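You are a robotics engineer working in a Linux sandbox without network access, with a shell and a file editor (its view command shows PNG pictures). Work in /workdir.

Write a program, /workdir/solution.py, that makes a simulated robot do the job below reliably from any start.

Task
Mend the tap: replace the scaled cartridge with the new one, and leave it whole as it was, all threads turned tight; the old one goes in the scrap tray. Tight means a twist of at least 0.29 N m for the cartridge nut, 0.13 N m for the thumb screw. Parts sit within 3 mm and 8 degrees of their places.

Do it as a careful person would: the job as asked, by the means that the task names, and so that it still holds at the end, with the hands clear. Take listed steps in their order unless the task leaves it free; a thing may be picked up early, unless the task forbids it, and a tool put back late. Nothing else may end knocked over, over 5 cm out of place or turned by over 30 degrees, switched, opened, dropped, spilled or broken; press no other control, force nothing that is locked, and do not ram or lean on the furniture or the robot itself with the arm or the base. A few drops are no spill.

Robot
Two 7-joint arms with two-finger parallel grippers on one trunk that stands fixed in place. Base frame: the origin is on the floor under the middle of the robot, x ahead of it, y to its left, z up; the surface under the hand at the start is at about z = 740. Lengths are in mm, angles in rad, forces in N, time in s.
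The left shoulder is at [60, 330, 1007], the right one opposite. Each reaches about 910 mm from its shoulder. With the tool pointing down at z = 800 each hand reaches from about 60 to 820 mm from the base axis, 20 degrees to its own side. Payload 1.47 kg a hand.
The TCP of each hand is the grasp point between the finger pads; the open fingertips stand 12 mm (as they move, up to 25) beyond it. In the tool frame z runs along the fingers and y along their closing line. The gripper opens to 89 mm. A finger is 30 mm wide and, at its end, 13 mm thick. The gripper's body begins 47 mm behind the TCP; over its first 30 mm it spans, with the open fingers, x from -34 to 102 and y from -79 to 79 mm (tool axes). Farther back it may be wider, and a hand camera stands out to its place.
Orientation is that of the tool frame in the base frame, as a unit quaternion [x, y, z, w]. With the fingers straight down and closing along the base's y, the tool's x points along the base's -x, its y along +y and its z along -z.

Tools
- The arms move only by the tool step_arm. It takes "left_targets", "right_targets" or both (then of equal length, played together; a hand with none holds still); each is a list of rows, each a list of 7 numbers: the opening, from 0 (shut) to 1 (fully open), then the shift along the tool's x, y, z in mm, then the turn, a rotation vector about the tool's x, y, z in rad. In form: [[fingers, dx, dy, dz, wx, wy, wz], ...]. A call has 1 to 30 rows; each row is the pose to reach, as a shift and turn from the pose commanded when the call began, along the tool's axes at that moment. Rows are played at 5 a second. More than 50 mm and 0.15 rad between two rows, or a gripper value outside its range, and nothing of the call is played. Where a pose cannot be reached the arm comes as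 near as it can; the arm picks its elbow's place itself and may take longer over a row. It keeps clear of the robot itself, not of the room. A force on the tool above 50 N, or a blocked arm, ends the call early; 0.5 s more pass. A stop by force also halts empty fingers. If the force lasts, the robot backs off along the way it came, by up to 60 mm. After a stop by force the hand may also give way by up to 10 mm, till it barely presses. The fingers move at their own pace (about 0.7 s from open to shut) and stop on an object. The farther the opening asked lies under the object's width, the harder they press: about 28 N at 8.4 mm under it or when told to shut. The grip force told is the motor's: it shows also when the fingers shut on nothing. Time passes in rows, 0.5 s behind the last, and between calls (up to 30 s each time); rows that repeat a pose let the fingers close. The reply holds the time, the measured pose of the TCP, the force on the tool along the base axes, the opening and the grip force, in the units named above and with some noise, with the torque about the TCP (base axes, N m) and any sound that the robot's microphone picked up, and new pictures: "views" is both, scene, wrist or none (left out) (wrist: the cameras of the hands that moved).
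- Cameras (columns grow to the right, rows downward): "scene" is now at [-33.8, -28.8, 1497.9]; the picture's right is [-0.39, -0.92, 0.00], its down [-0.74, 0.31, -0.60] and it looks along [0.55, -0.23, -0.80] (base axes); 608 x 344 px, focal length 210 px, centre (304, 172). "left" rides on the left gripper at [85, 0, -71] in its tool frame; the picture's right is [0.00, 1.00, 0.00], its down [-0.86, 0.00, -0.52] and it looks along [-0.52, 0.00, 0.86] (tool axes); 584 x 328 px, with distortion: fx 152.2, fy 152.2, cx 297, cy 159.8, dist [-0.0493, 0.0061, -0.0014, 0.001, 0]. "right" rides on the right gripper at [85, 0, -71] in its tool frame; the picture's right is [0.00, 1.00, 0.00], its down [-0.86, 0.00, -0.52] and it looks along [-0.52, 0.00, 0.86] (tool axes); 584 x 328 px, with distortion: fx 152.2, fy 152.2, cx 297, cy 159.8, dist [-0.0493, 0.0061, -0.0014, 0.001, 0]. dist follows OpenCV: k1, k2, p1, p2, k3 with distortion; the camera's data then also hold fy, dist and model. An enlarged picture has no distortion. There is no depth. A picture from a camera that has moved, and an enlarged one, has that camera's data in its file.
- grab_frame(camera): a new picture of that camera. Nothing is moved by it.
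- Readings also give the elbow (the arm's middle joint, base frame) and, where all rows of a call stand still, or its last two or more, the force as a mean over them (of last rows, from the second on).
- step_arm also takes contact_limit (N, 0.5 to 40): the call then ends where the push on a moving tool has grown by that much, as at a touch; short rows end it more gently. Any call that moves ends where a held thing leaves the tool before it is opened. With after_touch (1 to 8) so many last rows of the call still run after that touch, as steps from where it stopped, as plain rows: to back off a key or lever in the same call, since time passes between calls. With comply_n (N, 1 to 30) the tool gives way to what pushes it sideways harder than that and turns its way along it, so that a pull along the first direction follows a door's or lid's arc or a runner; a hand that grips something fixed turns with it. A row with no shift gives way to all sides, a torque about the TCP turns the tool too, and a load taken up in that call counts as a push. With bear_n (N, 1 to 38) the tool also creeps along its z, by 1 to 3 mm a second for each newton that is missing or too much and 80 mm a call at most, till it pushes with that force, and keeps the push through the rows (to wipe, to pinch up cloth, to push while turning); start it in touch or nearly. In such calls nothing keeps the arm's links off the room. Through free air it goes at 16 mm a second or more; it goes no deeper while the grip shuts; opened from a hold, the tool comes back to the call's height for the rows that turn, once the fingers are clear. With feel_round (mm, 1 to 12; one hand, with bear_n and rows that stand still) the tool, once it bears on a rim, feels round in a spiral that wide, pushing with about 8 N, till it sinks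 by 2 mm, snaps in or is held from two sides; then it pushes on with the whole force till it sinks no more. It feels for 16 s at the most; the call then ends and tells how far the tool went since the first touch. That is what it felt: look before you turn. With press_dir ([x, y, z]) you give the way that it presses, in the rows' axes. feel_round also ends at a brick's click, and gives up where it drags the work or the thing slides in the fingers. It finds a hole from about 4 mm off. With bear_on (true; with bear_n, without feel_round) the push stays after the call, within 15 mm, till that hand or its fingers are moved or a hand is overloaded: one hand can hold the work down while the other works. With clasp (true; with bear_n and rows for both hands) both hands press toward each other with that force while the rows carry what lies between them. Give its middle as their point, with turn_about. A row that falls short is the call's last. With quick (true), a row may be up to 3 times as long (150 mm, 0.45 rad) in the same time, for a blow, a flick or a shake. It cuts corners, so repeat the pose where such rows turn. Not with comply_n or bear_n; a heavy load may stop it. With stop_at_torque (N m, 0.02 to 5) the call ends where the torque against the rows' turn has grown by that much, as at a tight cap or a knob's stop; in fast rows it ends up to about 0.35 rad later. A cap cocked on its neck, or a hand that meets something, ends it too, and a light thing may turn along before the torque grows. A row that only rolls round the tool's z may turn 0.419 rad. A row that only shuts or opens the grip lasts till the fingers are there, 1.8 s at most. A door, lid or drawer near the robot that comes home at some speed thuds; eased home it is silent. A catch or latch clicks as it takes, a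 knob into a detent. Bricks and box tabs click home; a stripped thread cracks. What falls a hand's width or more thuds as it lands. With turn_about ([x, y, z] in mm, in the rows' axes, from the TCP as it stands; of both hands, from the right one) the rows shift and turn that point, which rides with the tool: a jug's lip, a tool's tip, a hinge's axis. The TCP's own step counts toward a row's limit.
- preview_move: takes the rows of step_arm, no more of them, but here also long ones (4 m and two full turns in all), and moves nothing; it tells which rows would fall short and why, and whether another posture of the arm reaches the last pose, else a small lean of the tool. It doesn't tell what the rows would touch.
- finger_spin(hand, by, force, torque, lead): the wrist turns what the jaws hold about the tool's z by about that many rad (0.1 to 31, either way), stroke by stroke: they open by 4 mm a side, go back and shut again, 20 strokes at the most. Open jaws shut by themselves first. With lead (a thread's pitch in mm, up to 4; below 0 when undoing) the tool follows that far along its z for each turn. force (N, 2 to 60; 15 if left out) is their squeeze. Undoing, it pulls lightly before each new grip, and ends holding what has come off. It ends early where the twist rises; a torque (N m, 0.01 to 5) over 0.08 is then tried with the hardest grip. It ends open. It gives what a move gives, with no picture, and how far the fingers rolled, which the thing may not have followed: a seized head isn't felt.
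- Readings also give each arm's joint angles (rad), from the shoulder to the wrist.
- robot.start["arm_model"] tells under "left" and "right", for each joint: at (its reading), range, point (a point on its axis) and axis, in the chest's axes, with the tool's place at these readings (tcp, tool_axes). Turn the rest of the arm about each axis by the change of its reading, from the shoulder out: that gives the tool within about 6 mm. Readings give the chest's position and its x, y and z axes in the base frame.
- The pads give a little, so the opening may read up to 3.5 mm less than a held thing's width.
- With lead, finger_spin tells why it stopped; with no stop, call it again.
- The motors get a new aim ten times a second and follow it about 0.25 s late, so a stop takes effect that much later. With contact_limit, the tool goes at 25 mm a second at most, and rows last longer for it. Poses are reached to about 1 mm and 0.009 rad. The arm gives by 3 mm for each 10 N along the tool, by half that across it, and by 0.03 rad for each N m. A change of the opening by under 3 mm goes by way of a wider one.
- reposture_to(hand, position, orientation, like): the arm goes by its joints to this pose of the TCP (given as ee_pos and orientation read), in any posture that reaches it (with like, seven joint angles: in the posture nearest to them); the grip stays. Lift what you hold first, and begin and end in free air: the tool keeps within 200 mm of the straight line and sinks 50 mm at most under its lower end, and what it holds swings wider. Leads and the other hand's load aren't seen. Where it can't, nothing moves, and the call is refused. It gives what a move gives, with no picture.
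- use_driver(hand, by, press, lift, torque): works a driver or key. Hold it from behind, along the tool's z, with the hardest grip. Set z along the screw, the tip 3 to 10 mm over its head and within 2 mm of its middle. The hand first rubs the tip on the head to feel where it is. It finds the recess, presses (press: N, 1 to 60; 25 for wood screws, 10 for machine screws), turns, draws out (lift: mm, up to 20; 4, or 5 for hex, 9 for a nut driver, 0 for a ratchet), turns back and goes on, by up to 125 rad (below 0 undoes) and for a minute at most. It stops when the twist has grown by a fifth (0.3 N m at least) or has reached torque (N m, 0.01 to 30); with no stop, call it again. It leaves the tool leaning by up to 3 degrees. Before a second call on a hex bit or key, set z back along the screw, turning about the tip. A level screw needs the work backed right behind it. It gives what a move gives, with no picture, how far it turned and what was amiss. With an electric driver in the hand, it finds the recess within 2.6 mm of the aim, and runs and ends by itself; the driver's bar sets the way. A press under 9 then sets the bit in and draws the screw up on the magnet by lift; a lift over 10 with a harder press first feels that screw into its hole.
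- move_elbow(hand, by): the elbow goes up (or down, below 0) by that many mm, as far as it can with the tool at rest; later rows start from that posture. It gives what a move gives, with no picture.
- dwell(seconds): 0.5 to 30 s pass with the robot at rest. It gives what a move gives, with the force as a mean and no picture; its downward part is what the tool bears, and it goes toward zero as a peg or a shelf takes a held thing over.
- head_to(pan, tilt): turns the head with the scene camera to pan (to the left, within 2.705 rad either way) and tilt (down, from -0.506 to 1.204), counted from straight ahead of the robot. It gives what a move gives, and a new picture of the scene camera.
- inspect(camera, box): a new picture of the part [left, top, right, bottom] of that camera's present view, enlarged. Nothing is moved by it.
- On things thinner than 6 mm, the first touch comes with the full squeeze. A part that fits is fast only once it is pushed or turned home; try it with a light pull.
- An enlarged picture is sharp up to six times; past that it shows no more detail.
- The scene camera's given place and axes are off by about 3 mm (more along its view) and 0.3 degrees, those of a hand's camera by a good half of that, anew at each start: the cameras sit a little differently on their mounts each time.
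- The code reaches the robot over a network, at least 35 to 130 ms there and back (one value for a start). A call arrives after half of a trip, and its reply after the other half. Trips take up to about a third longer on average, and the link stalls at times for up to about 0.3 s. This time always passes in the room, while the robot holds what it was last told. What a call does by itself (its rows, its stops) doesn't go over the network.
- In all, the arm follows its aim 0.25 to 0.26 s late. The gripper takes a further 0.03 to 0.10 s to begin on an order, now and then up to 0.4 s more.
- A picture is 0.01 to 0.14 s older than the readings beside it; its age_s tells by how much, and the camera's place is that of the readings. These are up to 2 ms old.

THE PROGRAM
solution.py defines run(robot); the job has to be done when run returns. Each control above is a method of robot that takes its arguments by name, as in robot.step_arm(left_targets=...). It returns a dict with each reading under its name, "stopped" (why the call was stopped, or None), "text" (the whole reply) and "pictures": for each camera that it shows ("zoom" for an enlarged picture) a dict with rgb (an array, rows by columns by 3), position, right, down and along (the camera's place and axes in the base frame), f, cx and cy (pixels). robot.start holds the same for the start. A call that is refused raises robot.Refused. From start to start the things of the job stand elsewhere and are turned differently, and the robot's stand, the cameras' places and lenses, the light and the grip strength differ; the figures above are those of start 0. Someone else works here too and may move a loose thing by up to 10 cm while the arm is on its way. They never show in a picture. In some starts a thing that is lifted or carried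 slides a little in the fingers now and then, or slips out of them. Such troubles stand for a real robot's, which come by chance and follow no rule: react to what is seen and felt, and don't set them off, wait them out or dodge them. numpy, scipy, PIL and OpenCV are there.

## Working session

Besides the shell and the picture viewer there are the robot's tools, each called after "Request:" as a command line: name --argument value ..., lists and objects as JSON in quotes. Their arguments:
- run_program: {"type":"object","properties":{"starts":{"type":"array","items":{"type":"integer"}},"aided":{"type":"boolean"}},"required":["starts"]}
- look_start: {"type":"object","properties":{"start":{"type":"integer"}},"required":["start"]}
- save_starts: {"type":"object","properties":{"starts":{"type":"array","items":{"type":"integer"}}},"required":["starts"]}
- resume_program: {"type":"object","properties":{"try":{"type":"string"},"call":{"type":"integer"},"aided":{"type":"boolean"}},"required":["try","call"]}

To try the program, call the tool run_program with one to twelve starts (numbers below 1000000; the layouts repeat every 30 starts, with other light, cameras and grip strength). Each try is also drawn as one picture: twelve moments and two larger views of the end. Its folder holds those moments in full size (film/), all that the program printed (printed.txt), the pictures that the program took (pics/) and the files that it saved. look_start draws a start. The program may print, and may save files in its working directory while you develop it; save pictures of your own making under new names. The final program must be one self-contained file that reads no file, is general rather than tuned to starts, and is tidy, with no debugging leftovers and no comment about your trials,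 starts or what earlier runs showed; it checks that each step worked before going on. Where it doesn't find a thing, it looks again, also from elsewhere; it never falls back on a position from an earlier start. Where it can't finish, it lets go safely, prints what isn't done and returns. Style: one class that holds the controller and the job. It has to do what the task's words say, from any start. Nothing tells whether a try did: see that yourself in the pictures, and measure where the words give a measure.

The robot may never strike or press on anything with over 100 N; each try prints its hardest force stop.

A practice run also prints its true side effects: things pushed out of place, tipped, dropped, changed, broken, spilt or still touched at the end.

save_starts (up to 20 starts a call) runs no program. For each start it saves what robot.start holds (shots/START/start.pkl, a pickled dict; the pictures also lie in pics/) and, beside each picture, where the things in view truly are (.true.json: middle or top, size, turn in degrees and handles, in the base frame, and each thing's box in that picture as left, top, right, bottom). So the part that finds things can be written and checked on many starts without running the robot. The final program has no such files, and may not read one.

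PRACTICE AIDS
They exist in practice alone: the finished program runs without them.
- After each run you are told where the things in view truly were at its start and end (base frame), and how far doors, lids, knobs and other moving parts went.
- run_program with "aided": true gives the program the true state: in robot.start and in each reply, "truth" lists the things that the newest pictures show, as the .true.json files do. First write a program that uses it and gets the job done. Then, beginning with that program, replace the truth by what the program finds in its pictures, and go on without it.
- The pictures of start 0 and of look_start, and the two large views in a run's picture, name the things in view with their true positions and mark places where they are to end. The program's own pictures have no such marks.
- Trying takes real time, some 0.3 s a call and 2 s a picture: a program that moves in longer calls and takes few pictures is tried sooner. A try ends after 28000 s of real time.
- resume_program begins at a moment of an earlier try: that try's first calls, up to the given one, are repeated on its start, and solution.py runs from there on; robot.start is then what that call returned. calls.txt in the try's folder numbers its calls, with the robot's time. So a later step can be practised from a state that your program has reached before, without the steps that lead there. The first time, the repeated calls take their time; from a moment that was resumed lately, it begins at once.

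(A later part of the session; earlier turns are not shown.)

```bash
cd /workdir && sed -n 1,520p src/40_job.py
```

```text
# ---------------------------------------------------------------- the job

def part(label, seat, width, tips, waist, entry, loose=0.0, pitch=0.0, tight=0.0, angles=None):
    """What the hands need to know of a part.

    seat: its height over the table when home; tips, waist: how far over its underside the fingertips
    end when it stands, and where they take it when it lies; entry, loose: how far over its seat it
    meets a narrow fit, and is let go; angles: where the camera may be, counted from its key or arm.
    """
    return SimpleNamespace(label=label, seat=seat, width=width, tips=tips, waist=waist, entry=entry,
                           loose=loose, pitch=pitch, tight=tight, angles=angles)


KEYED = (0, 0.3, -0.25, 0.6, PI, PI + 0.35, PI - 0.35, PI + 0.7, PI - 0.7)
ALL_ROUND = tuple(sorted(np.arange(-11, 13) * PI / 12, key=abs))
PARTS = {
    "screw": part("thumb screw", 129.0, 22.0, 15.0, 18.5, 13.0, loose=3.2, pitch=0.8, tight=0.13),
    "lever": part("lever", 125.0, 39.0, 2.5, 8.5, 16.0, angles=(0, 0.3, -0.25, PI, PI + 0.3, PI - 0.3)),
    "dome": part("cover dome", 88.0, 50.0, 8.0, 21.0, 26.0, loose=10.0, angles=ALL_ROUND),
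    "nut": part("cartridge nut", 92.0, 45.0, 3.5, 14.0, 16.0, loose=4.6, pitch=1.5, tight=0.29),
    "old": part("old cartridge", 75.0, 34.0, 28.0, 26.0, 26.0),
    "new": part("new cartridge", 75.0, 34.0, 23.0, 26.0, 26.0, loose=3.0, angles=KEYED),
}
COLOURS = {"new": "blue", "tray": "red", "board": "wood"}
SIDES = {"left": 1, "right": -1}
ROLL_LIMIT = 2.8
LONGEST_STRETCH = 647.0
CONVINCING, SURE = 0.33, 0.39
STEEPEST = 1.12
PAD_POINTS = [(x, depth) for x in (0, 3, -3, 5.5, -5.5, 8, 11) for depth in (13, 10, 7, 5, 3.5)]


def angle_in(grasp):
    """The angle between a held part's axis and the back of the hand."""
    return lean((grasp[0], -grasp[1]))


def tool_at_rest(name, grasp, point, yaw, slant):
    """The pose of the tool that rests a part on a point, with its axis leaning by slant."""
    axes = turn_z(yaw) @ FINGERS_DOWN
    tilt = tilt_to(axes @ grasp[1][:, 2])
    axes = turn(-tilt * (1 - slant / max(np.linalg.norm(tilt), 1e-9))) @ axes
    return chain(resting(name, point, axes @ grasp[1]), inverse(grasp))


def overhang(name, grasp, slant):
    """How far over a surface a part has to be let go for the hand to stay clear of that surface."""
    tool = tool_at_rest(name, grasp, np.zeros(3), 0.0, slant)
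    return max(0.0, 1.5 - place(tool, hand_points(round(PARTS[name].width)))[:, 2].min())


class TapMender:
    def __init__(self, robot):
        self.robot, self.state = robot, dict(robot.start)
        self.aims, self.openings, self.lenses, self.mounts, self.shoulders = {}, {}, {}, {}, {}
        for self.hand in SIDES:
            picture, tool = robot.start["pictures"][self.hand], self.tool()
            self.aims[self.hand], self.openings[self.hand] = self.stance(), FULL_OPENING
            self.lenses[self.hand] = lens_of(picture)
            self.lenses[self.hand].camera = chain(inverse(tool), (picture["position"], camera_axes(picture)))
            self.mounts[self.hand] = np.r_[self.lenses[self.hand].camera[0], 0, 0, 0]
            self.shoulders[self.hand] = np.add(self.state["chest position"], np.dot(
                robot.start["arm_model"][self.hand]["point"][0], self.state["chest axes"]))
        self.trust = dict.fromkeys(SIDES, 1)
        self.table = 740.0
        self.poses, self.last_seen, self.fallen = {}, {}, set()
        self.stations, self.references = [], []
        self.grid = self.mat = self.on_table = None
        self.held = self.grasp = None

    # ------------------------------------------------------------ the arms

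    def call(self, control, **arguments):
        reply = getattr(self.robot, control)(**arguments)
        self.state.update(reply)
        return reply

    def reading(self, name):
        return self.state[f"{self.hand}_{name}"]

    def tool(self):
        return np.array(self.reading("ee_pos"), float), Rotation.from_quat(self.reading("orientation")).as_matrix()

    def stance(self):
        """The measured stance; the last joint tells in which turn its yaw lies."""
        tool = self.tool()
        roll = SIDES[self.hand] * (PI + self.reading("joint angles")[6])
        return stance_of(tool, bearing(tool[0] - self.reading("elbow")) + roll)

    def middle_yaw(self, point):
        return bearing(point - self.shoulders[self.hand]) + SIDES[self.hand] * PI

    def stance_for(self, pose):
        return stance_of(pose, self.middle_yaw(pose[0]))

    def stretch(self, pose):
        """How far the wrist is from the shoulder."""
        wrist = local(pose, self.shoulders[self.hand]) + [0, 0, 247]
        return float(np.hypot(np.hypot(*wrist[:2]) - 76, wrist[2]))

    def reaches(self, pose):
        roll = self.stance_for(pose)[5] - self.middle_yaw(pose[0])
        return 130 < self.stretch(pose) < LONGEST_STRETCH and abs(roll) < ROLL_LIMIT - 0.04

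    def within_reach(self, pose, lowest):
        while self.stretch(pose) > LONGEST_STRETCH and pose[0][2] > lowest + 2:
            pose = raised(pose, -2)
        return pose

    def rows(self, stances):
        start = pose_of(self.aims[self.hand])
        return [[float(value) for value in (min(self.openings[self.hand] / FULL_OPENING, 1), *local(start, stance[:3]),
                                            *turn_of(start[1].T @ pose_of(stance)[1]))] for stance in stances]

    def follow(self, wanted, broke_off):
        """Keep track of the commanded stance, from which all rows count. The readings scatter about it."""
        aim, actual = wanted.copy(), self.stance()
        moved = np.linalg.norm(wanted[:3] - self.aims[self.hand][:3]) > 3
        actual[:3] -= np.multiply(self.reading("ft_force"), [0.15, 0.15, 0.3])
        if broke_off or np.linalg.norm(actual[:3] - aim[:3]) > 4:
            along = slice(0, 3) if apart(actual, aim) > 1.8 else slice(2, 3)
            aim[along], self.trust[self.hand] = actual[along], 1
        elif moved and np.linalg.norm(self.reading("ft_force")) < 2.5:
            self.trust[self.hand] = min(self.trust[self.hand] + 1, 4)
            aim += (self.stance() - aim) / self.trust[self.hand]
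        if np.abs(actual[3:] - aim[3:]).max() > 0.03:
            aim[3:] = actual[3:]
        self.aims[self.hand] = aim

    def play(self, stances, **guards):
        """Go through the stances. Tells whether a guard ended the move; any other stop is a failure."""
        for first in range(0, len(stances), 30):
            batch = stances[first:first + 30]
            stopped = self.call("step_arm", **{f"{self.hand}_targets": self.rows(batch)}, views="none", **guards)["stopped"]
            self.follow(batch[-1], stopped or "bear_n" in guards)
            if self.held and (self.reading("width") < 3 or "left the tool" in (stopped or "")):
                self.lose_part()
            if stopped and not guards:
                raise RuntimeError(f"the {self.hand} arm was stopped: {stopped}")
            if stopped:
                return True
            if (self.held or "contact_limit" in guards) and np.linalg.norm(self.tool()[0] - batch[-1][:3]) > 14:
                raise RuntimeError(f"the {self.hand} arm does not reach")
        return False

    def lose_part(self):
        name, self.held = self.held, None
        self.last_seen[name] = place(self.tool(), self.grasp[0])
        self.fallen.add(name)
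        raise RuntimeError(f"the {PARTS[name].label} slipped out of the fingers")

    def move(self, pose, stride=40, hold=0, **guards):
        stances = between(self.aims[self.hand], stance_of(pose, self.aims[self.hand][5]), stride)
        return self.play(stances + stances[-1:] * hold, **guards)

    def shift(self, up=0.0, roll=0.0, stride=40, hold=0, **guards):
        stances = between(self.aims[self.hand], self.aims[self.hand] + [0, 0, up, 0, 0, roll], stride)
        return self.play(stances + stances[-1:] * hold, **guards)

    def grip(self, opening):
        self.openings[self.hand] = min(opening, FULL_OPENING)
        self.shift()

    def clearance(self, tool, opening=None, ignore=(), empty=False):
        """How far the hand, and what it holds, is from the table and the known things.

        A part that is missing may stand anywhere on the table, or high on the tap.
        """
        points = hand_points(round(self.reading("width") if opening is None else opening))
        if self.held and not empty:
            points = np.concatenate([points, place(self.grasp, SHAPES[self.held].points[::2])])
        points = place(tool, points)
        missing = [(SHAPES[name], raised(self.seat(name), 22)) for name in PARTS
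                   if name in self.last_seen and name not in self.poses and name != self.held]
        least = points[:, 2].min() - self.table - 75 * bool(missing)
        for solid, pose in self.things(*ignore) + missing:
            near = points[np.linalg.norm(points - place(pose, solid.middle), axis=1) < solid.size + 60]
            least = min(least, distance_to(solid, local(pose, near)).min(initial=least))
        return least

    def way_to(self, pose):
        """Stances that lead up, across and down to a pose, clear of what is in the way. A held part stays low."""
        def over(stance, height):
            return np.r_[self.within_reach((at(stance, height), pose_of(stance)[1]), stance[2])[0], stance[3:]]

        def clear_height(one, other, least, margins):
            return next((height for margin in margins for height in np.arange(least, least + 200, 7)
                         if all(self.clearance(pose_of(stance), width) > margin
                                for stance in between(over(one, height), over(other, height), 15))), least + 200)

        width = self.reading("width") if self.held else self.openings[self.hand]
        start, goal = self.aims[self.hand].copy(), self.stance_for(pose)
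        low, high = sorted((start, goal), key=lambda stance: stance[2])
        spare, rolled = 0.14 * apart(low, high) / 40 + 0.3, low.copy()
        rolled[5] = np.clip(np.clip(low[5], high[5] - spare, high[5] + spare),
                            *(self.middle_yaw(low[:3]) + np.array([-ROLL_LIMIT, ROLL_LIMIT])))
        hang = max(25.0, place(self.grasp, SHAPES[self.held].points)[:, 2].max()) + 55 if self.held else 115
        far = apart(low, high) > 50
        least = max(high[2], self.table + hang * far)
        rolling = clear_height(low, rolled, low[2] if self.held else least, [7])
        crossing = clear_height(rolled, high, max(rolling, least), [20, 7] if self.held and far else [7])
        corners = [low, over(low, rolling), over(rolled, rolling), over(rolled, crossing), over(high, crossing), high]
        corners = corners if low is start else corners[::-1]
        return [stance for one, other in zip(corners, corners[1:]) if np.abs(one - other).max() > 0.01
                for stance in between(one, other, 30 if self.held else 45)] + [goal]

    def travel(self, pose, opening=None):
        if opening is not None:
            self.openings[self.hand] = min(opening, FULL_OPENING)
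        if abs(self.reading("joint angles")[2]) > (2.0 if self.held else 1.0):
            self.unwind()
        self.play(self.way_to(pose))

    def unwind(self):
        """Bring the arm back to its middle posture, high over the table, where the upper arm stands upright."""
        shoulder = self.shoulders[self.hand]
        direction = bearing(self.aims[self.hand][:3] - shoulder)
        point = at(shoulder + level(direction) * 430, self.table + 310)
        self.play(self.way_to((point, turn_z(self.middle_yaw(point)) @ FINGERS_DOWN)))
        self.call("move_elbow", hand=self.hand, by=300)
        self.call("reposture_to", hand=self.hand, position=self.reading("ee_pos"), orientation=self.reading("orientation"),
                  like=[-SIDES[self.hand] * direction, 0.0, 0.0, 1.85, 0.0, 1.3, 0.0])
        self.follow(self.stance(), True)

    def use(self, hand):
        """Work with this hand from now on; the other one draws back to its own side."""
        if hand != self.hand:
            self.stand_by()
            self.hand = hand

    def stand_by(self):
        side = SIDES[self.hand]
        self.travel((at(self.shoulders[self.hand] + [270, side * 110, 0], self.table + 360),
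                     turn_z(side * 0.95) @ FINGERS_DOWN), FULL_OPENING)

    # ------------------------------------------------------------ looking

    def things(self, *but):
        return [(SHAPES[name], pose) for name, pose in self.poses.items() if name not in but]

    def picture(self, centre, half):
        """An enlarged view about a pixel of the hand's camera, half as many pixels to each side."""
        size = self.lenses[self.hand].size
        half = np.minimum(half * size / size[1], size / 2)
        centre = np.clip(centre, half, size - half)
        reply = self.robot.inspect(camera=self.hand, box=[int(x) for x in (*(centre - half), *(centre + half))])
        return make_view(reply["pictures"]["zoom"], self.tool(), self.reading("width"), self.mounts[self.hand])

    def look(self, point, radius):
        lens, point = self.lenses[self.hand], local(self.tool(), point)
        return self.picture(project(lens, point), max(radius / pixel_size(lens, point), 24))

    def overview(self, station):
        hand, position, yaw = station
        self.use(hand)
        self.travel(self.within_reach((position, turn_z(yaw) @ FINGERS_DOWN), self.table + 200),
                    None if self.held else FULL_OPENING)
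        lens = self.lenses[hand]
        return self.picture(lens.centre - [0, 0.17 * lens.focal], 0.55 * lens.focal)

    def find_tap(self):
        """Find the tap roughly, by its plate, from above the table. A weak fit needs a second view that agrees."""
        fits = []
        for y in (60, -50, 240, 150):
            station = ("left", np.array([360.0, y, self.table + 410]), 0.0 if y < 200 else 0.4)
            view = self.overview(station)
            poses = [(np.array([520.0, y - 60, self.table]), turn_z(PI + angle)) for angle in np.arange(-3, 4) * 0.15]
            shifts = level_grid(np.arange(-230, 231, 7), np.arange(-330, 331, 7)).reshape(-1, 3)
            pose, score = spot_standing(view, SHAPES["body"], poses, shifts, count=8)
            if score > 0.5 or any(apart(pose[0], other[0]) < 12 and min(score, its) > CONVINCING for other, its in fits):
                self.poses["body"] = pose
                self.poses.update({name: self.seat(name) for name in PARTS if name != "new"})
                self.stations, self.references = [station], [view]
                return
            fits.append((pose, score))
        raise RuntimeError("the tap was not found")

    def put_tap(self, pose):
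        """Give the tap a new pose; the parts on it go along."""
        change = chain(pose, inverse(self.poses["body"]))
        self.poses.update({name: chain(change, its) for name, its in self.poses.items() if self.on_tap(its[0])})
        self.poses["body"], self.table = pose, pose[0][2]

    def watch_tap(self):
        """Look whether the tap still stands where it was measured, and measure it anew if it doesn't."""
        tap = self.poses["body"]
        view = self.overview((self.hand, tap[0] + UP * 270, self.middle_yaw(tap[0])))
        pose, score = spot_standing(view, SHAPES["body"], [spun(tap, angle) for angle in np.arange(-3, 4) * 0.15],
                                    level_shifts(126, 6), count=4)
        if score > CONVINCING and np.abs(place(pose, BOLTS) - place(tap, BOLTS)).max() > 3:
            self.put_tap(pose)
            self.calibrate(self.hand, [(-2.0, 0), (0, 0), (2.0, 0)], (3, 3, 0.01, 0.03), 0.01)

    def seat(self, name):
        return raised(self.poses["body"], PARTS[name].seat)

    def calibrate(self, hand, looks, tap_doubt, mount_doubt):
        """Look at the tap from several sides and solve for its pose and for the camera's mount together.

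        looks: (yaw from the wrist's middle, tilt toward the shoulder); tap_doubt: how far off the tap's
        x, y, z and yaw may be; mount_doubt: how far off the camera's place may be.
        """
        self.use(hand)
        tap, given, views = self.poses["body"], self.mounts[hand], []
        top = place(self.seat("screw"), UP * 25)
        for roll, tilt in looks:
            up = np.cos(tilt) * UP + np.sin(tilt) * level(bearing(self.shoulders[hand] - top))
            axes = turn(tilt_to(up)) @ turn_z(self.middle_yaw(top) + roll) @ FINGERS_DOWN
            self.travel((top + 42 * up, axes), FULL_OPENING)
            views.append(self.look(top - UP * 60, 105))

        def unpack(x):
            for view in views:
                remount(view, given + x[:6])
            return tap[0] + x[6:9], turn_z(x[9]) @ tap[1]

        def misfit(x):
            pose = unpack(x)
            return np.concatenate([(project(view, place(pose, points)) - pixels).ravel() * weight
                                   for view, points, pixels, weight in marks] + [x / spread])

        spread, x = np.r_[np.repeat([mount_doubt, mount_doubt / 500], 3), tap_doubt], np.zeros(10)
        features = [("body", BOLTS, 1.0)]
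        if "screw" in self.poses and self.on_tap(self.poses["screw"][0]):
            features.append(("screw", UP[None] * 24, 2.5))
        for reach in (18, 3, 1):
            self.put_tap(unpack(x))
            marks = []
            for view in views:
                for name, points, weight in features:
                    pose, score = spot([view], SHAPES[name], [self.poses[name]], level_shifts(reach, 1),
                                       (3, 3, 0, 0, 0, 0.03 * (name == "body")), self.things(name, "old"))
                    points = points[in_sight(view, place(pose, points), self.things(name))]
                    if score > CONVINCING and len(points):
                        marks.append((view, local(self.poses["body"], place(self.poses[name], points)),
                                      project(view, place(pose, points)), weight))
            if len(marks) <= len(views) * len(features) / 2:
                raise RuntimeError("the tap could not be measured")
            x = least_squares(misfit, x, x_scale=spread, loss="soft_l1").x
        self.put_tap(unpack(x))
        self.mounts[hand] = given + x[:6]
        for station, view in zip(self.stations, self.references):
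            if station[0] == hand:
                remount(view, self.mounts[hand])

    def note_station(self, hand, ahead, aside, height, yaw):
        self.stations.append((hand, self.poses["body"][0] + [ahead, aside, height], yaw))
        self.references.append(self.overview(self.stations[-1]))

    def survey(self):
        """Find the tap and what stands about it, and keep pictures of the table to compare with later."""
        self.poses.clear()
        for hand in ("left", "right"):
            self.hand = hand
            self.stand_by()
            self.call("move_elbow", hand=hand, by=300)
        self.hand = "left"
        self.find_tap()
        self.find_leaflet()
        self.calibrate("left", [(-2.4, 0), (-1.3, 0.35), (0, 0), (1.3, 0.35), (2.0, 0)], (10, 10, 10, 0.1), 2)
        self.note_station("left", -20, 20, 300, PI)
        self.note_station("left", -130, 300, 380, 0.75)
        self.calibrate("right", [(2.2, 0), (0.6, 0), (-1.0, 0)], (0.1, 0.1, 0.1, 0.001), 2)
        self.note_station("right", -130, -230, 380, -0.6)
        tap = self.poses["body"][0]
        self.grid = level_grid(tap[0] + np.arange(-330, 261, 3), tap[1] + np.arange(-540, 721, 3), self.table)
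        self.mat = np.max([seen_from_above(view, colour_map(view, "green"), self.grid) for view in self.references], 0) > 0.5
        corners = cv2.findNonZero(cv2.erode(self.mat.astype(np.uint8), np.ones((7, 7))))
        self.on_table = cv2.fillConvexPoly(np.zeros(self.mat.shape, np.float32), cv2.convexHull(corners), 1.0)
        for name in ("tray", "board"):
            guesses = [fit for view in self.references for fit in self.candidates(name, view)]
            if guesses:
                self.poses[name] = max(guesses, key=lambda fit: fit[1])[0]

    def find_leaflet(self):
        poses = [chain(self.poses["body"], (np.array([-140.0, -30, 0]), turn_z(angle) @ turn_y(-LEAFLET_LEAN)))
                 for angle in np.arange(-4, 5) * 0.05]
        shifts = level_grid(np.arange(-80, 81, 6), np.arange(-170, 171, 6)).reshape(-1, 3)
        pose, score = spot_standing(self.references[0], SHAPES["leaflet"], poses, shifts, self.things())
        if score > CONVINCING:
            self.poses["leaflet"] = pose

    def floors_near(self, name, point):
        """The heights at which a thing may rest near a point."""
        if name not in PARTS:
            return {self.table}
        if self.on_tap(point):
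            return {self.seat(name)[0][2] + height for height in (PARTS[name].loose / 2, PARTS[name].entry)}
        floors = np.full(6, self.table)
        for other, (low, high), top in (("board", BOARD, 14.0), ("body", PLATE, PLATE[1][2]), ("tray", TRAY, 4.0)):
            if other in self.poses:
                around = local(self.poses[other], [point + level(angle) * 20 for angle in range(6)])[:, :2]
                floors[np.all((around > low[:2]) & (around < high[:2]), axis=1)] += top
        return set(floors)

    def rests_near(self, name, view, point, reach):
        """The best fit of a thing that rests, any way up, near where the view shows a point."""
        solid, eye, poses = SHAPES[name], view.camera[0], []
        for floor in self.floors_near(name, point):
            for pose in ways_to_rest(name, at(point, floor)):
                centre = place(pose, solid.middle)
                seen_at = eye + (point - eye) * (centre[2] - eye[2]) / (point[2] - eye[2])
                poses.append((pose[0] + seen_at - centre, pose[1]))
        step, tilt, count = (2.5, 0.1, 6) if name in PARTS else (reach / 8, 0, 3)
        return spot([view], solid, poses, level_shifts(reach, step), (10, 10, 0.3, tilt, tilt, 0.2),
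                    self.things(name), count=count)

    def candidates(self, name, view, earlier=None):
        """Fits of a thing, the best first, at the places where its colour shows or the table has changed."""
        solid, grid = SHAPES[name], self.grid + UP * 18
        size = 0.8 * (min(solid.size, 30) if name in PARTS else solid.size)
        if name in COLOURS:
            points = peaks(seen_from_above(view, colour_map(view, COLOURS[name]), grid) * self.on_table, grid, size, 3)
        else:
            known = [place(pose, SHAPES[other].points) for other in PARTS
                     for pose in (self.seat(other), self.poses.get(other)) if pose]
            known = project(view, np.concatenate(known))
            points = [point for point in peaks(changes(view, earlier, grid) * self.on_table, grid, size, 12)
                      if np.linalg.norm(known - project(view, point), axis=1).min() * pixel_size(view, point) > 8][:5]
        fits = [self.rests_near(name, self.look(point, solid.size + 45) if name in PARTS else view, point,
                                max(0.5 * solid.size, 18)) for point in points]
        return sorted((fit for fit in fits if fit[1] > 0.8 * CONVINCING), key=lambda fit: -fit[1])

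    def search(self, name):
        """Yield places where a thing may be, from one station after the other."""
        order = list(zip(self.stations, self.references))
        if name in self.last_seen:
            order.sort(key=lambda entry: apart(entry[0][1] + level(entry[0][2]) * 100, self.last_seen[name]))
        for station, earlier in order:
            if not self.held or station[0] == self.hand:
                for pose, _ in self.candidates(name, self.overview(station), earlier)[:2]:
                    yield pose

    def hand_for(self, name, point):
        """The left hand, or for the old cartridge the right, unless only the other one reaches."""
        first, second = ("right", "left") if name == "old" else ("left", "right")
        return first if apart(point, self.shoulders[first]) < max(705, apart(point, self.shoulders[second])) else second

    def look_at(self, name, pose, yaw=None, shun=()):
        """Hold the camera over a thing, on a side from which it shows well, and take a picture."""
        solid, others = SHAPES[name], self.things(name)
        points, choices = place(pose, solid.points), []
        above = at(middle_of(name, pose), points[:, 2].max() + 42)
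        wish = self.aims[self.hand][5] if yaw is None else self.middle_yaw(above) + wrap(yaw - self.middle_yaw(above))
        for angle in [wish, *(self.middle_yaw(above) + np.linspace(-2.6, 2.6, 9))]:
            tool = (above, turn_z(angle) @ FINGERS_DOWN)
            while self.clearance(tool, FULL_OPENING) < 12 and tool[0][2] < above[2] + 200:
                tool = raised(tool, 10)
            cost = (10 * (1 - unhidden(points, place(tool, self.mounts[self.hand][:3]), others).mean())
                    + 0.5 * abs(angle - wish) + 0.02 * (tool[0][2] - above[2]) + 100 * (not self.reaches(tool))
                    + sum(6 * max(0, 1.5 - abs(wrap(angle - stance_of(view.tool, 0)[5]))) for view in shun))
            choices.append((cost, tool))
        self.travel(min(choices, key=lambda choice: choice[0])[1], FULL_OPENING)
        return self.look(place(pose, solid.middle), solid.size + 25)

    def examine(self, name, guess):
        """Measure a part near a guess; gives its pose and a score. One view will do for a part that stands
        where it was left. Any other counts as missing, and is looked at from two sides."""
        solid, others = SHAPES[name], self.things(name)
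        self.use(self.hand_for(name, guess[0]))
        keyed = PARTS[name].angles is not None and lean(guess) < 0.45
        views = [self.look_at(name, guess, bearing(-guess[1][:, 0]) if keyed else None)]
        tilt = 0.04 if name == "lever" else 0.01
        poses = [spun(guess, angle) for angle in ((0, 0.1, -0.1) if name == "lever" else (0,))]
        pose, score = spot(views, solid, poses, level_shifts(14, 1), (3, 3, 0.3, tilt, tilt, 0.1), others)
        if not (name in self.poses and lean(guess) < 0.2 and score > SURE and apart(pose[0], guess[0]) < 4):
            self.poses.pop(name, None)
            anew = self.rests_near(name, views[0], place(guess, solid.middle), max(0.8 * solid.size, 20))
            pose, score = max((pose, score), anew, key=lambda fit: fit[1])
            if score < 0.7 * CONVINCING:
                return pose, score
            views.insert(0, self.look_at(name, pose, shun=views))
            pose, score = spot_any_way(views, name, place(pose, solid.middle), others)
            if lean(pose) < 0.07 and name != "lever":
                pose = refine(views, solid, righted(pose), (3, 3, 3, 0, 0, 0.1), others)[0]
            score *= place(pose, solid.points)[:, 2].min() > min(self.floors_near(name, pose[0])) - 7
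        while name == "new" and lean(pose) < 0.45 and score > CONVINCING:
            pose, clear = turn_to_key(views[::-1], pose, others)
            if clear > CONVINCING or len(views) > 3:
                break
            views.insert(0, self.look_at(name, pose, shun=views))
        return pose, score

    def on_tap(self, point):
        return apart(point, self.poses["body"][0]) < 40 and point[2] > self.table + 60

    def guesses(self, name):
        """Yield where to look for a part: where it was left, then on the tap, then all over the table."""
        if name in self.poses:
            self.last_seen[name] = self.poses[name][0]
            yield self.poses[name]
        if name in self.last_seen:
            self.watch_tap()
            yield raised(self.seat(name), PARTS[name].loose / 2)
        yield from self.search(name)

    def locate(self, name):
        best, best_score = None, CONVINCING
        for guess in self.guesses(name):
            pose, score = self.examine(name, guess)
            if score > best_score:
                best, best_score = pose, score
            if score > SURE:
                break
        if best is None:
            raise RuntimeError(f"the {PARTS[name].label} was not found")
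        self.poses[name] = best
        return best

    def in_hand(self):
        """Measure how the held part sits in the fingers; it may have slid down or swung about them."""
        solid, tool, others = SHAPES[self.held], self.tool(), self.things()
        expected = chain(tool, self.grasp)
        view = self.look(place(expected, solid.middle) - UP * 4, min(solid.size, 38) + 14)
        spin = 0.08 * (PARTS[self.held].angles is not None)
        pose, score = spot([view], solid, [expected], level_shifts(1.5, 0.5), (0.8, 0.6, 0.3, 0.005, 0.02, spin),
                           others, tool[1], count=2)
        pads = place(tool, UP * 15)
        swings = [turn(tool[1][:, 1] * angle) for angle in np.arange(-4, 5) * 0.1]
        poses = [(pads + swing @ (expected[0] - pads), swing @ expected[1]) for swing in swings]
```

```bash
cd /workdir && sed -n 520,1012p src/40_job.py
```

```text
        poses = [(pads + swing @ (expected[0] - pads), swing @ expected[1]) for swing in swings]
        shifts = np.array([tool[1][:, 0] * x - UP * z for z in np.arange(-3, 26, 1.0) for x in np.arange(-4, 5, 1.0)])
        slid, slid_score = spot([view], solid, poses, shifts, (2, 0.6, 3, 0.01, 0.1, spin), others, tool[1], count=6)
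        if slid_score > score + 0.08:
            pose, score = slid, slid_score
        self.grasp = chain(inverse(tool), pose)
        return score

    # ------------------------------------------------------------ handling

    def slant_for(self, name, grasp):
        """How a part's axis is to lean when it is put down: upright if the hand can lean that far, else lying.
        A lever that was upside down is stood on the tip of its arm, past the point where it falls upright."""
        angle = angle_in(grasp)
        if angle < (STEEPEST if self.hand == "left" else 0.7):
            return 0.0
        if angle > PI / 2 + STEEPEST:
            return PI
        return angle - 1.3 if name == "lever" else PI / 2

    def ways_to_grip(self, name, pose):
        """Lists of tool poses that hold a part, the best first. The left hand takes one that doesn't stand
        with a lean toward its top, so that it can be stood up; failing that, from straight above."""
        data = PARTS[name]
        tip = tip_depth(data.width)
        if lean(pose) < 0.45:
            if data.angles:
                seat = self.seat(name)
                roll_at_seat = bearing(-seat[1][:, 0]) - self.middle_yaw(seat[0])
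                angles = [angle for angle in data.angles if abs(wrap(roll_at_seat + angle)) < ROLL_LIMIT]
            else:
                angles = np.add(ALL_ROUND, bearing(local(pose, pose[0] - level(self.aims[self.hand][5]))))
            return [[chain(pose, (UP * (data.tips + higher + tip), turn_z(angle) @ FACING))
                     for higher in (0, 3, 6) for angle in angles]]
        if name == "lever" and abs(pose[1][2, 1]) > 0.35:
            return []
        if lean(pose) < 2.8:
            directions = [bearing(pose[1][:, 2])]
        else:
            directions = [bearing(-pose[1][:, 0])] if name == "lever" else np.arange(12) * PI / 6

        def tools(tilt, directions):
            def merit(entry):
                grasp = chain(inverse(tool(directions[0], *entry)), pose)
                return min(15 - abs(entry[0]), entry[1]) - overhang(name, grasp, self.slant_for(name, grasp))

            def tool(direction, x, depth):
                axes = turn_z(direction) @ turn_y(tilt) @ FACING
                return place(pose, UP * data.waist) - axes @ [x, 0, tip - depth], axes

            return [tool(direction, *entry) for entry in sorted(PAD_POINTS, key=merit, reverse=True)
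                    for direction in directions]

        from_above = tools(0.0, [direction + back for back in (0, PI) for direction in directions][:12])
        if self.hand == "right" or name == "old":
            return [from_above]
        return [tools(0.6, directions) + tools(0.48, directions), from_above]

    def grip_for(self, name, pose):
        """The best pose of the tool at a part that leaves the fingers room, and how much wider they may open."""
        width = PARTS[name].width
        for tools in self.ways_to_grip(name, pose):
            tools = [tool for tool in tools if self.reaches(tool)]
            for margin, play in ((2.5, 16), (1.2, 16), (1.2, 8), (-0.5, 6)):
                shut = 0.0 if self.on_tap(pose[0]) else margin
                for tool in tools:
                    if all(self.clearance((place(tool, -UP * back), tool[1]), width + gap, (name,)) > least
                           for back, gap, least in ((0, 0, shut), (0, play, margin), (25, play, margin))):
                        return tool, play
        return None, None

    def drag(self, name, pose):
        """Press the shut fingers on a part and draw it into the open; a lever that lies on edge falls flat."""
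        def path(way, tilt, yaw):
            axes = turn(np.cross(UP, way) * tilt) @ turn_z(yaw) @ FINGERS_DOWN
            return [(top + way * far + UP * 14 * tilt - axes[:, 2] * tip_depth(0), axes) for far in (4, 20, 40)]

        def merit(choice):
            tools = path(*choice)
            rooms = [min(self.clearance(tool, 0, (name,)), 25) for tool in tools]
            return (sum(rooms) + 100 * min(*rooms, 2) - 1000 * (not all(map(self.reaches, tools))) - 10 * choice[1]
                    - 0.1 * apart(tools[-1][0], self.poses["body"][0]) - 60 * on_edge * choice[0] @ pose[1][:, 2])

        top = at(middle_of(name, pose), place(pose, SHAPES[name].points)[:, 2].max())
        on_edge = name == "lever" and 0.45 < lean(pose) < 2.8
        way, tilt, yaw = max(((level(angle), tilt, self.middle_yaw(top) + roll) for angle in np.arange(12) * PI / 6
                              for tilt in (0, 0.4) for roll in np.linspace(-2.4, 2.4, 7)), key=merit)
        start = path(way, tilt, yaw)[0]
        if self.reaches(start) and self.clearance(start, 0, (name,)) > 0:
            self.travel(raised(start, 20), 0)
            if self.move(raised(start, -12), stride=3, contact_limit=2.5):
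                touch = pose_of(self.aims[self.hand])
                self.move((touch[0] + way * 36, touch[1]), stride=4, bear_n=4)
                self.poses[name] = pose[0] + way * 25, pose[1]
            self.shift(up=45)

    def pick_up(self, name, pose):
        data = PARTS[name]
        tool, play = self.grip_for(name, pose)
        if tool is None:
            self.drag(name, pose)
            raise RuntimeError(f"the fingers had no room at the {data.label}")
        inner = local(tool, place(pose, SHAPES[name].points))
        before = place(tool, -UP * (tip_depth(data.width) - inner[np.abs(inner[:, 0]) < 20, 2].min() + 8)), tool[1]
        self.travel(before, data.width + play)
        if self.move(tool, stride=5, contact_limit=5):
            self.shift(up=2.5)
        grasp = chain(inverse(self.tool()), pose)
        self.grip(0)
        if not data.width - 5 < self.reading("width") < data.width + 4.5:
            raise RuntimeError(f"the fingers did not close on the {data.label}")
        self.hold(name, grasp)

    def hold(self, name, grasp):
        """Note a part as held; the fingers have centred it and set its axis square to their closing line."""
        centre = middle_of(name, grasp) * [1, 0, 1]
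        axis = grasp[1][:, 2] * [1, 0, 1]
        axes = turn(np.cross(grasp[1][:, 2], axis / np.linalg.norm(axis))) @ grasp[1]
        self.held, self.grasp = name, (centre - axes[:, 2] * SHAPES[name].middle[2], axes)
        self.poses.pop(name, None)
        self.fallen.discard(name)

    def clear_over(self, tool, least):
        """The lowest pose straight over this one, by least or more, at which the hand and its part are clear."""
        poses = [raised(tool, height) for height in np.arange(least, 95, 2.0)]
        return next((pose for pose in poses if self.clearance(pose) > 8), poses[-1])

    def lift(self):
        if self.move(self.clear_over(pose_of(self.aims[self.hand]), 15), stride=6, contact_limit=35):
            raise RuntimeError(f"the {PARTS[self.held].label} is stuck")

    def let_go(self):
        """Open the fingers and draw back; the part stays where it is."""
        name, tool = self.held, self.tool()
        pose = self.poses[name] = chain(tool, self.grasp)
        self.held = None
        self.move((tool[0] + UP * 0.3, pose_of(self.aims[self.hand])[1]))
        self.grip(PARTS[name].width + 14)
        self.draw_back(tip_depth(PARTS[name].width) - local(tool, place(pose, SHAPES[name].points))[:, 2].min() + 8)

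    def draw_back(self, distance):
        tool = pose_of(self.aims[self.hand])
        self.move(self.within_reach((place(tool, -UP * distance), tool[1]), tool[0][2]), stride=20)

    def hand_pose(self, point, yaw, slant=0.0):
        return raised(tool_at_rest(self.held, self.grasp, point, yaw, slant), overhang(self.held, self.grasp, slant))

    def yaw_at(self, point, slant, hover, margin, ignore=()):
        """A yaw with which the hand can rest its part on a point, or None."""
        middle = self.middle_yaw(point)
        steep = abs(angle_in(self.grasp) - slant) > 0.4
        wish = middle if steep else self.aims[self.hand][5]
        for yaw in sorted(middle + np.linspace(-2.6, 2.6, 15), key=lambda yaw: abs(yaw - wish)):
            tool = raised(self.hand_pose(point, yaw, slant), hover)
            if (self.reaches(tool) and not (steep and (self.stretch(tool) < 300 or abs(yaw - middle) > 1.9))
                    and self.clearance(tool, PARTS[self.held].width + 14, ignore) > margin
                    and (slant < PI / 2 or self.could_regrip(resting(self.held, point, tool[1] @ self.grasp[1])))):
                return yaw
        return None

    def could_regrip(self, pose):
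        """Whether the hand would get its best grip on the held part if that lay so, or a little turned."""
        origin, axes = raised(self.ways_to_grip(self.held, pose)[0][0], 20)
        tools = [(origin, turn_z(angle) @ axes) for angle in (-0.4, 0, 0.4)]
        return all(self.reaches(tool) and self.clearance(tool, PARTS[self.held].width + 16, empty=True) > 8 for tool in tools)

    def free_spots(self, name):
        """Points on the bare mat with room for a part and the fingers, the nearest to the tap first."""
        bare = self.mat.copy()
        for solid, pose in self.things("leaflet"):
            corners = (place(pose, solid.points)[:, :2] - self.grid[0, 0, :2]) / apart(self.grid[0, 0], self.grid[0, 1])
            bare &= cv2.fillConvexPoly(np.ones(bare.shape, np.uint8), cv2.convexHull(corners.astype(np.int32)), 0) > 0
        room = cv2.distanceTransform(np.pad(bare, 1).astype(np.uint8), cv2.DIST_L2, 5)[1:-1:5, 1:-1:5].ravel() * 3
        points, need = self.grid[::5, ::5].reshape(-1, 3), 52
        owner = self.shoulders["right" if name == "old" else "left"]
        tap = self.poses["body"][0]
        cost = (np.linalg.norm(points - tap, axis=1) + 3 * np.maximum(70 - room, 0) + 2 * np.maximum(tap[0] - 170 - points[:, 0], 0)
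                + 4 * np.maximum(points[:, 0] - tap[0], 0))
        return [points[i] for i in np.argsort(cost) if room[i] > need and 250 < apart(points[i], owner) < 690]

    def is_bare(self, points):
        """Whether the mat shows at these points, as far as they are in sight."""
        view = self.look(points.mean(0), 90)
        points = points[in_sight(view, points, self.things() + [(SHAPES[self.held], chain(view.tool, self.grasp))])]
        return len(points) < 10 or lookup(colour_map(view, "green"), project(view, points)).mean() > 0.8

    def set_down(self, point, yaw, slant=0.0):
        self.travel(raised(self.hand_pose(point, yaw, slant), 22))
        self.in_hand()
        tool = self.hand_pose(point, yaw, slant)
        self.move(raised(tool, 12), stride=10, contact_limit=4)
        self.move(raised(tool, -8), stride=3, contact_limit=2.5)
        name = self.held
        self.let_go()
        axes = self.poses[name][1] @ turn_y(0.1 * (name == "lever"))
        self.poses[name] = resting(name, point, axes)

    def park(self):
        """Put the held part down: the screw in its socket, the old cartridge in the tray, else on the mat."""
        slant = self.slant_for(self.held, self.grasp)
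        if self.held == "screw" and slant == 0 and self.hand == "left":
            self.put_in_socket()
        elif self.held == "old" and self.hand == "right":
            self.put_in_tray(slant)
        else:
            self.put_on_mat(slant)

    def put_on_mat(self, slant):
        tried = []
        for point in self.free_spots(self.held):
            if any(apart(point, other) < 35 for other in tried):
                continue
            tried.append(point)
            yaw = self.yaw_at(point, slant, 14, 10)
            if yaw is not None:
                self.travel(raised(self.hand_pose(point, yaw, slant), 50))
                if self.is_bare(point + level_shifts(40, 5)):
                    return self.set_down(point, yaw, slant)
        raise RuntimeError(f"there is no free place for the {PARTS[self.held].label}")

    def find_tray(self):
        self.last_seen["tray"] = self.poses.get("tray", self.poses["body"])[0]
        pose = next(self.search("tray"), None)
        if pose is None:
            raise RuntimeError("the scrap tray was not found")
        self.poses["tray"] = pose

    def put_in_tray(self, slant):
        def aim():
            middle, shoulder = place(self.poses["tray"], UP * 4), self.shoulders[self.hand]
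            return middle + level(bearing(shoulder - middle)) * np.clip(apart(shoulder, middle) - 680, 0, 22)

        for _ in range(3):
            yaw = self.yaw_at(aim(), slant, 10, 4)
            if yaw is None:
                raise RuntimeError("the scrap tray is out of reach")
            self.travel(raised(self.hand_pose(aim(), yaw, slant), 55))
            view = self.look(aim(), 110)
            pose, score = spot([view], SHAPES["tray"], [self.poses["tray"]], level_shifts(24, 3), (10, 10, 0, 0, 0, 0.2),
                               [(SHAPES["old"], chain(view.tool, self.grasp))])
            if score > CONVINCING + 0.1:
                self.poses["tray"] = pose
                return self.set_down(aim(), yaw, slant)
            self.find_tray()
        raise RuntimeError("the scrap tray does not show where it was seen")

    def lower_into(self, tool, entry, force):
        """Lower the held part along a vertical to a pose of the tool. Gives how far short of it the tool stopped."""
        if not self.move(raised(tool, entry + 2.5), stride=5, contact_limit=force):
            self.move(raised(tool, -4), stride=3, contact_limit=force)
        return self.tool()[0][2] - tool[0][2]

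    def find_socket(self, view=None):
        """Measure the screw's socket on the kit board; if it isn't there, find the board anew."""
        def fit(seen, pose, reach):
            return spot([seen], SHAPES["socket"], [pose], level_shifts(reach, 1), (3, 3, 0.2, 0, 0, 0), self.things("socket", "screw"))

        if view is not None:
            pose, score = fit(view, self.poses["socket"], 10)
            if score > CONVINCING:
                self.poses["socket"] = pose
                return True
        for board in self.search("board"):
            ends = [spun(board, angle) for angle in (0, PI)]
            guesses = [(place(end, SOCKET_ON_BOARD), np.eye(3)) for end in ends]
            self.poses["board"] = board
            pose, score = max((fit(self.look(guess[0], 40), guess, 14) for guess in guesses), key=lambda each: each[1])
            if score > CONVINCING + 0.1:
                self.poses["socket"] = pose
                return False
        raise RuntimeError("the socket for the thumb screw was not found")

    def put_in_socket(self):
        """Stand the screw in its socket, and let go only when it has sunk in."""
        for attempt in range(12):
            yaw = self.yaw_at(self.poses["socket"][0] + UP * SCREW_IN_SOCKET, 0.0, 7, 2, ("socket",))
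            if yaw is None:
                raise RuntimeError("there is no room for the hand at the socket")
            self.travel(raised(self.hand_pose(self.poses["socket"][0], yaw), 32))
            if not self.find_socket(self.look(self.poses["socket"][0] + UP * 12, 30)):
                continue
            self.in_hand()
            aside = level(2.4 * attempt) * 0.45 * np.sqrt(attempt)
            point = self.poses["socket"][0] + UP * SCREW_IN_SOCKET
            if self.lower_into(self.hand_pose(point + aside, yaw), 13, 3) < 7.5:
                self.let_go()
                self.poses["screw"] = point, np.eye(3)
                return
            self.shift(up=18, stride=10)
        raise RuntimeError("the thumb screw did not go into its socket")

    def take(self, name, pose):
        if self.on_tap(pose[0]) and PARTS[name].pitch and lean(pose) < 0.1:
            self.unscrew(name, pose[0][2] - self.seat(name)[0][2])
        else:
            self.pick_up(name, pose)
        self.lift()

    # ------------------------------------------------------------ threads

    def take_thread(self, name, height, way):
        """Shut the fingers on a threaded part with the wrist wound back; gives the stroke that it has that way."""
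        data = PARTS[name]
        centre = place(self.seat(name), UP * (max(height, 0) + data.tips + tip_depth(data.width)))
        if apart(self.tool()[0], centre) > 4 or self.tool()[0][2] > centre[2] + 8:
            above = at(centre, self.seat(name)[0][2] + SHAPES[name].points[:, 2].max() + height + 32)
            self.travel((above, turn_z(self.middle_yaw(centre) - way * 2.4) @ FINGERS_DOWN), data.width + 12)
            if self.move((centre, pose_of(self.aims[self.hand])[1]), stride=5, contact_limit=5):
                raise RuntimeError(f"something is in the way at the {data.label}")
        else:
            self.grip(data.width + 10)
        start = self.aims[self.hand]
        wound = np.r_[centre, 0, 0, start[5] - way * ROLL_LIMIT - self.reading("joint angles")[6]]
        self.play([np.r_[wound[:5], start[5]]] + between(np.r_[wound[:5], start[5]], wound, 40))
        self.grip(0)
        if abs(self.reading("width") - data.width + 1) > 4:
            raise RuntimeError(f"the fingers did not close on the {data.label}")
        return way * ROLL_LIMIT - self.reading("joint angles")[6]

    def unscrew(self, name, height):
        """Turn a part out, stroke by stroke, until a light pull finds it free."""
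        data = PARTS[name]
        for _ in range(12):
            stroke = self.take_thread(name, height, 1)
            grasp = chain(inverse(self.tool()), raised(self.seat(name), height))
            rise, low = data.pitch * stroke / (2 * PI), self.aims[self.hand][2]
            self.shift(up=rise + 2.5, roll=stroke, hold=2)
            if self.reading("mean force")[2] > -2.5:
                self.shift(up=3, hold=2)
                if self.reading("mean force")[2] > -2.5:
                    return self.hold(name, grasp)
            rise = min(rise, max(data.loose - height, 0))
            self.shift(up=low + rise - self.aims[self.hand][2])
            height += rise
        raise RuntimeError(f"the {data.label} does not come off")

    def pull_tight(self, name, height):
        """Turn on in small steps and measure the twist; tells whether it has got well over what counts as tight."""
        tight, twists = PARTS[name].tight, []
        self.take_thread(name, height, -1)
        for _ in range(20):
            self.shift(roll=-0.05)
            twists.append(self.reading("moment")[2])
            if sum(twist > 1.5 * tight + 0.04 for twist in twists) >= 3:
                return True
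        return sorted(twists)[-3] > tight + 0.09 or np.mean(twists[-12:]) > tight + 0.025

    def screw_home(self, name):
        data = PARTS[name]
        height = data.loose
        for count in range(11):
            stroke = self.take_thread(name, height, -1)
            yaw = self.aims[self.hand][5]
            stopped = self.shift(roll=stroke, bear_n=4, stop_at_torque=0.12 + 0.45 * data.tight)
            height = max(height + data.pitch * (self.aims[self.hand][5] - yaw) / (2 * PI), 0)
            self.shift(up=self.tool()[0][2] - self.aims[self.hand][2])
            if (stopped or count > 5) and self.pull_tight(name, height):
                self.grip(data.width + 14)
                return self.draw_back(25)
        raise RuntimeError(f"the {data.label} does not come tight")

    # ------------------------------------------------------------ the steps

    def prepare(self):
        """Make sure of the tray, the socket and the new cartridge before the tap is opened."""
        if "tray" not in self.poses:
            self.find_tray()
        if "socket" not in self.poses:
            self.find_socket()
        self.set_aside("new")

    def is_parked(self, name, pose):
        x, y, z = local(self.poses["tray"], middle_of(name, pose))
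        in_tray = abs(x) < TRAY[1][0] - 5 and abs(y) < TRAY[1][1] - 5 and z < 42
        from_socket = apart(pose[0], self.poses["socket"][0])
        if name == "old":
            return in_tray and name not in self.fallen
        if name == "screw":
            return from_socket < 6 and lean(pose) < 0.3
        return lean(pose) < 0.2 and not in_tray and from_socket > 36 and apart(pose[0], self.poses["body"][0]) > 90

    def set_aside(self, name):
        """Bring a part to its place off the tap, and see it there."""
        for _ in range(7):
            pose = self.locate(name)
            if self.is_parked(name, pose):
                return
            self.take(name, pose)
            self.park()
        raise RuntimeError(f"the {PARTS[name].label} does not stay where it is put")

    def scrap_old(self):
        self.find_tray()
        self.set_aside("old")

    def fetch(self, name):
        """Take a part upright into the left hand, standing it up or passing it over first."""
        for _ in range(7):
            pose = self.locate(name)
            self.take(name, pose)
            if lean(pose) < 0.45 and self.hand == "left":
                return
            self.park()
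        raise RuntimeError(f"the {PARTS[name].label} could not be stood up")

    def insert(self, name):
        """Lower the held part onto the tap until it has entered, feeling round where it lands on a rim."""
        data, seat = PARTS[name], self.seat(name)
        yaw = self.middle_yaw(seat[0]) + (2.4 if data.pitch else -2.2)

        def home():
            return chain(seat, inverse(self.grasp)) if data.angles else self.hand_pose(seat[0], yaw)

        for attempt in range(4):
            self.travel(self.clear_over(home(), data.entry + 10))
            self.in_hand()
            tool = chain(spun(seat, (0, 0, 0.05, -0.05)[attempt]), inverse(self.grasp)) if data.angles else home()
            short = self.lower_into(tool, data.entry, 5)
            if short > data.loose + 2.8:
                self.shift(hold=2, bear_n=8, feel_round=2 + attempt)
                short = self.tool()[0][2] - tool[0][2]
            if -3.3 < short < data.loose + 2.8:
                return
            self.lift()
        self.park()
        self.watch_tap()
        raise RuntimeError(f"the {data.label} does not go on")

    def sits(self, name, height=0.0):
        """Look whether a part sits on the tap at that height over its seat, straight and turned right."""
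        data, seat = PARTS[name], self.seat(name)
        view = self.look_at(name, seat, bearing(-seat[1][:, 0]) if data.angles else None)
        tilt = 0.04 if name == "lever" else 0.02
        pose, score = spot([view], SHAPES[name], [seat], np.arange(-2, data.entry + 4, 0.7)[:, None] * UP,
                           (0.4, 0.4, 3, tilt, tilt, 0.1), self.things(name))
        if score < CONVINCING:
            self.poses.pop(name, None)
            self.last_seen[name] = seat[0]
            return False
        self.poses[name] = pose
        turned = abs(turn_of(pose[1] @ seat[1].T)[2]) if data.angles else 0
        return abs(pose[0][2] - seat[0][2] - height) < 2.0 and lean(pose) < 0.09 and turned < 0.11

    def put_on(self, name):
        data = PARTS[name]
        self.fetch(name)
        self.insert(name)
        if name == "dome":
            self.shift(hold=6, bear_n=24)
        self.let_go()
        if data.pitch:
            self.screw_home(name)
        if not self.sits(name):
            raise RuntimeError(f"the {data.label} does not sit right")

    def lay_aside(self):
        """Rest the held part on the mat just as it is held."""
        for point in self.free_spots(self.held)[:1]:
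            self.set_down(point, self.middle_yaw(point), angle_in(self.grasp))

    def make_safe(self):
        """After a failed step: put down what is held, open the fingers and draw back."""
        for actions in ((self.lift, self.park), (self.lift, self.lay_aside), (self.let_go,)):
            with suppress(RuntimeError, self.robot.Refused):
                for action in actions if self.held else ():
                    action()
        with suppress(RuntimeError, self.robot.Refused):
            self.grip(max(self.reading("width") + 14, 30))
            self.draw_back(40)

    def work(self):
        steps = [("survey the table", self.survey, ()), ("check the new cartridge", self.prepare, ())]
        steps += [(f"take off the {PARTS[name].label}", self.set_aside, (name,)) for name in ("screw", "lever", "dome", "nut")]
        steps += [("put the old cartridge in the scrap tray", self.scrap_old, ())]
        steps += [(f"fit the {PARTS[name].label}", self.put_on, (name,)) for name in ("new", "nut", "dome", "lever", "screw")]
        for index, (title, step, arguments) in enumerate(steps):
            for _ in range(10):
                try:
                    step(*arguments)
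                    break
                except (RuntimeError, self.robot.Refused) as trouble:
                    print(f"Trying to {title}: {trouble}.")
                    self.make_safe()
            else:
                print("Not done: " + "; ".join(title for title, _, _ in steps[index:]) + ".")
                break
        else:
            print("The tap is mended.")
        self.stand_by()


def run(robot):
    TapMender(robot).work()
```

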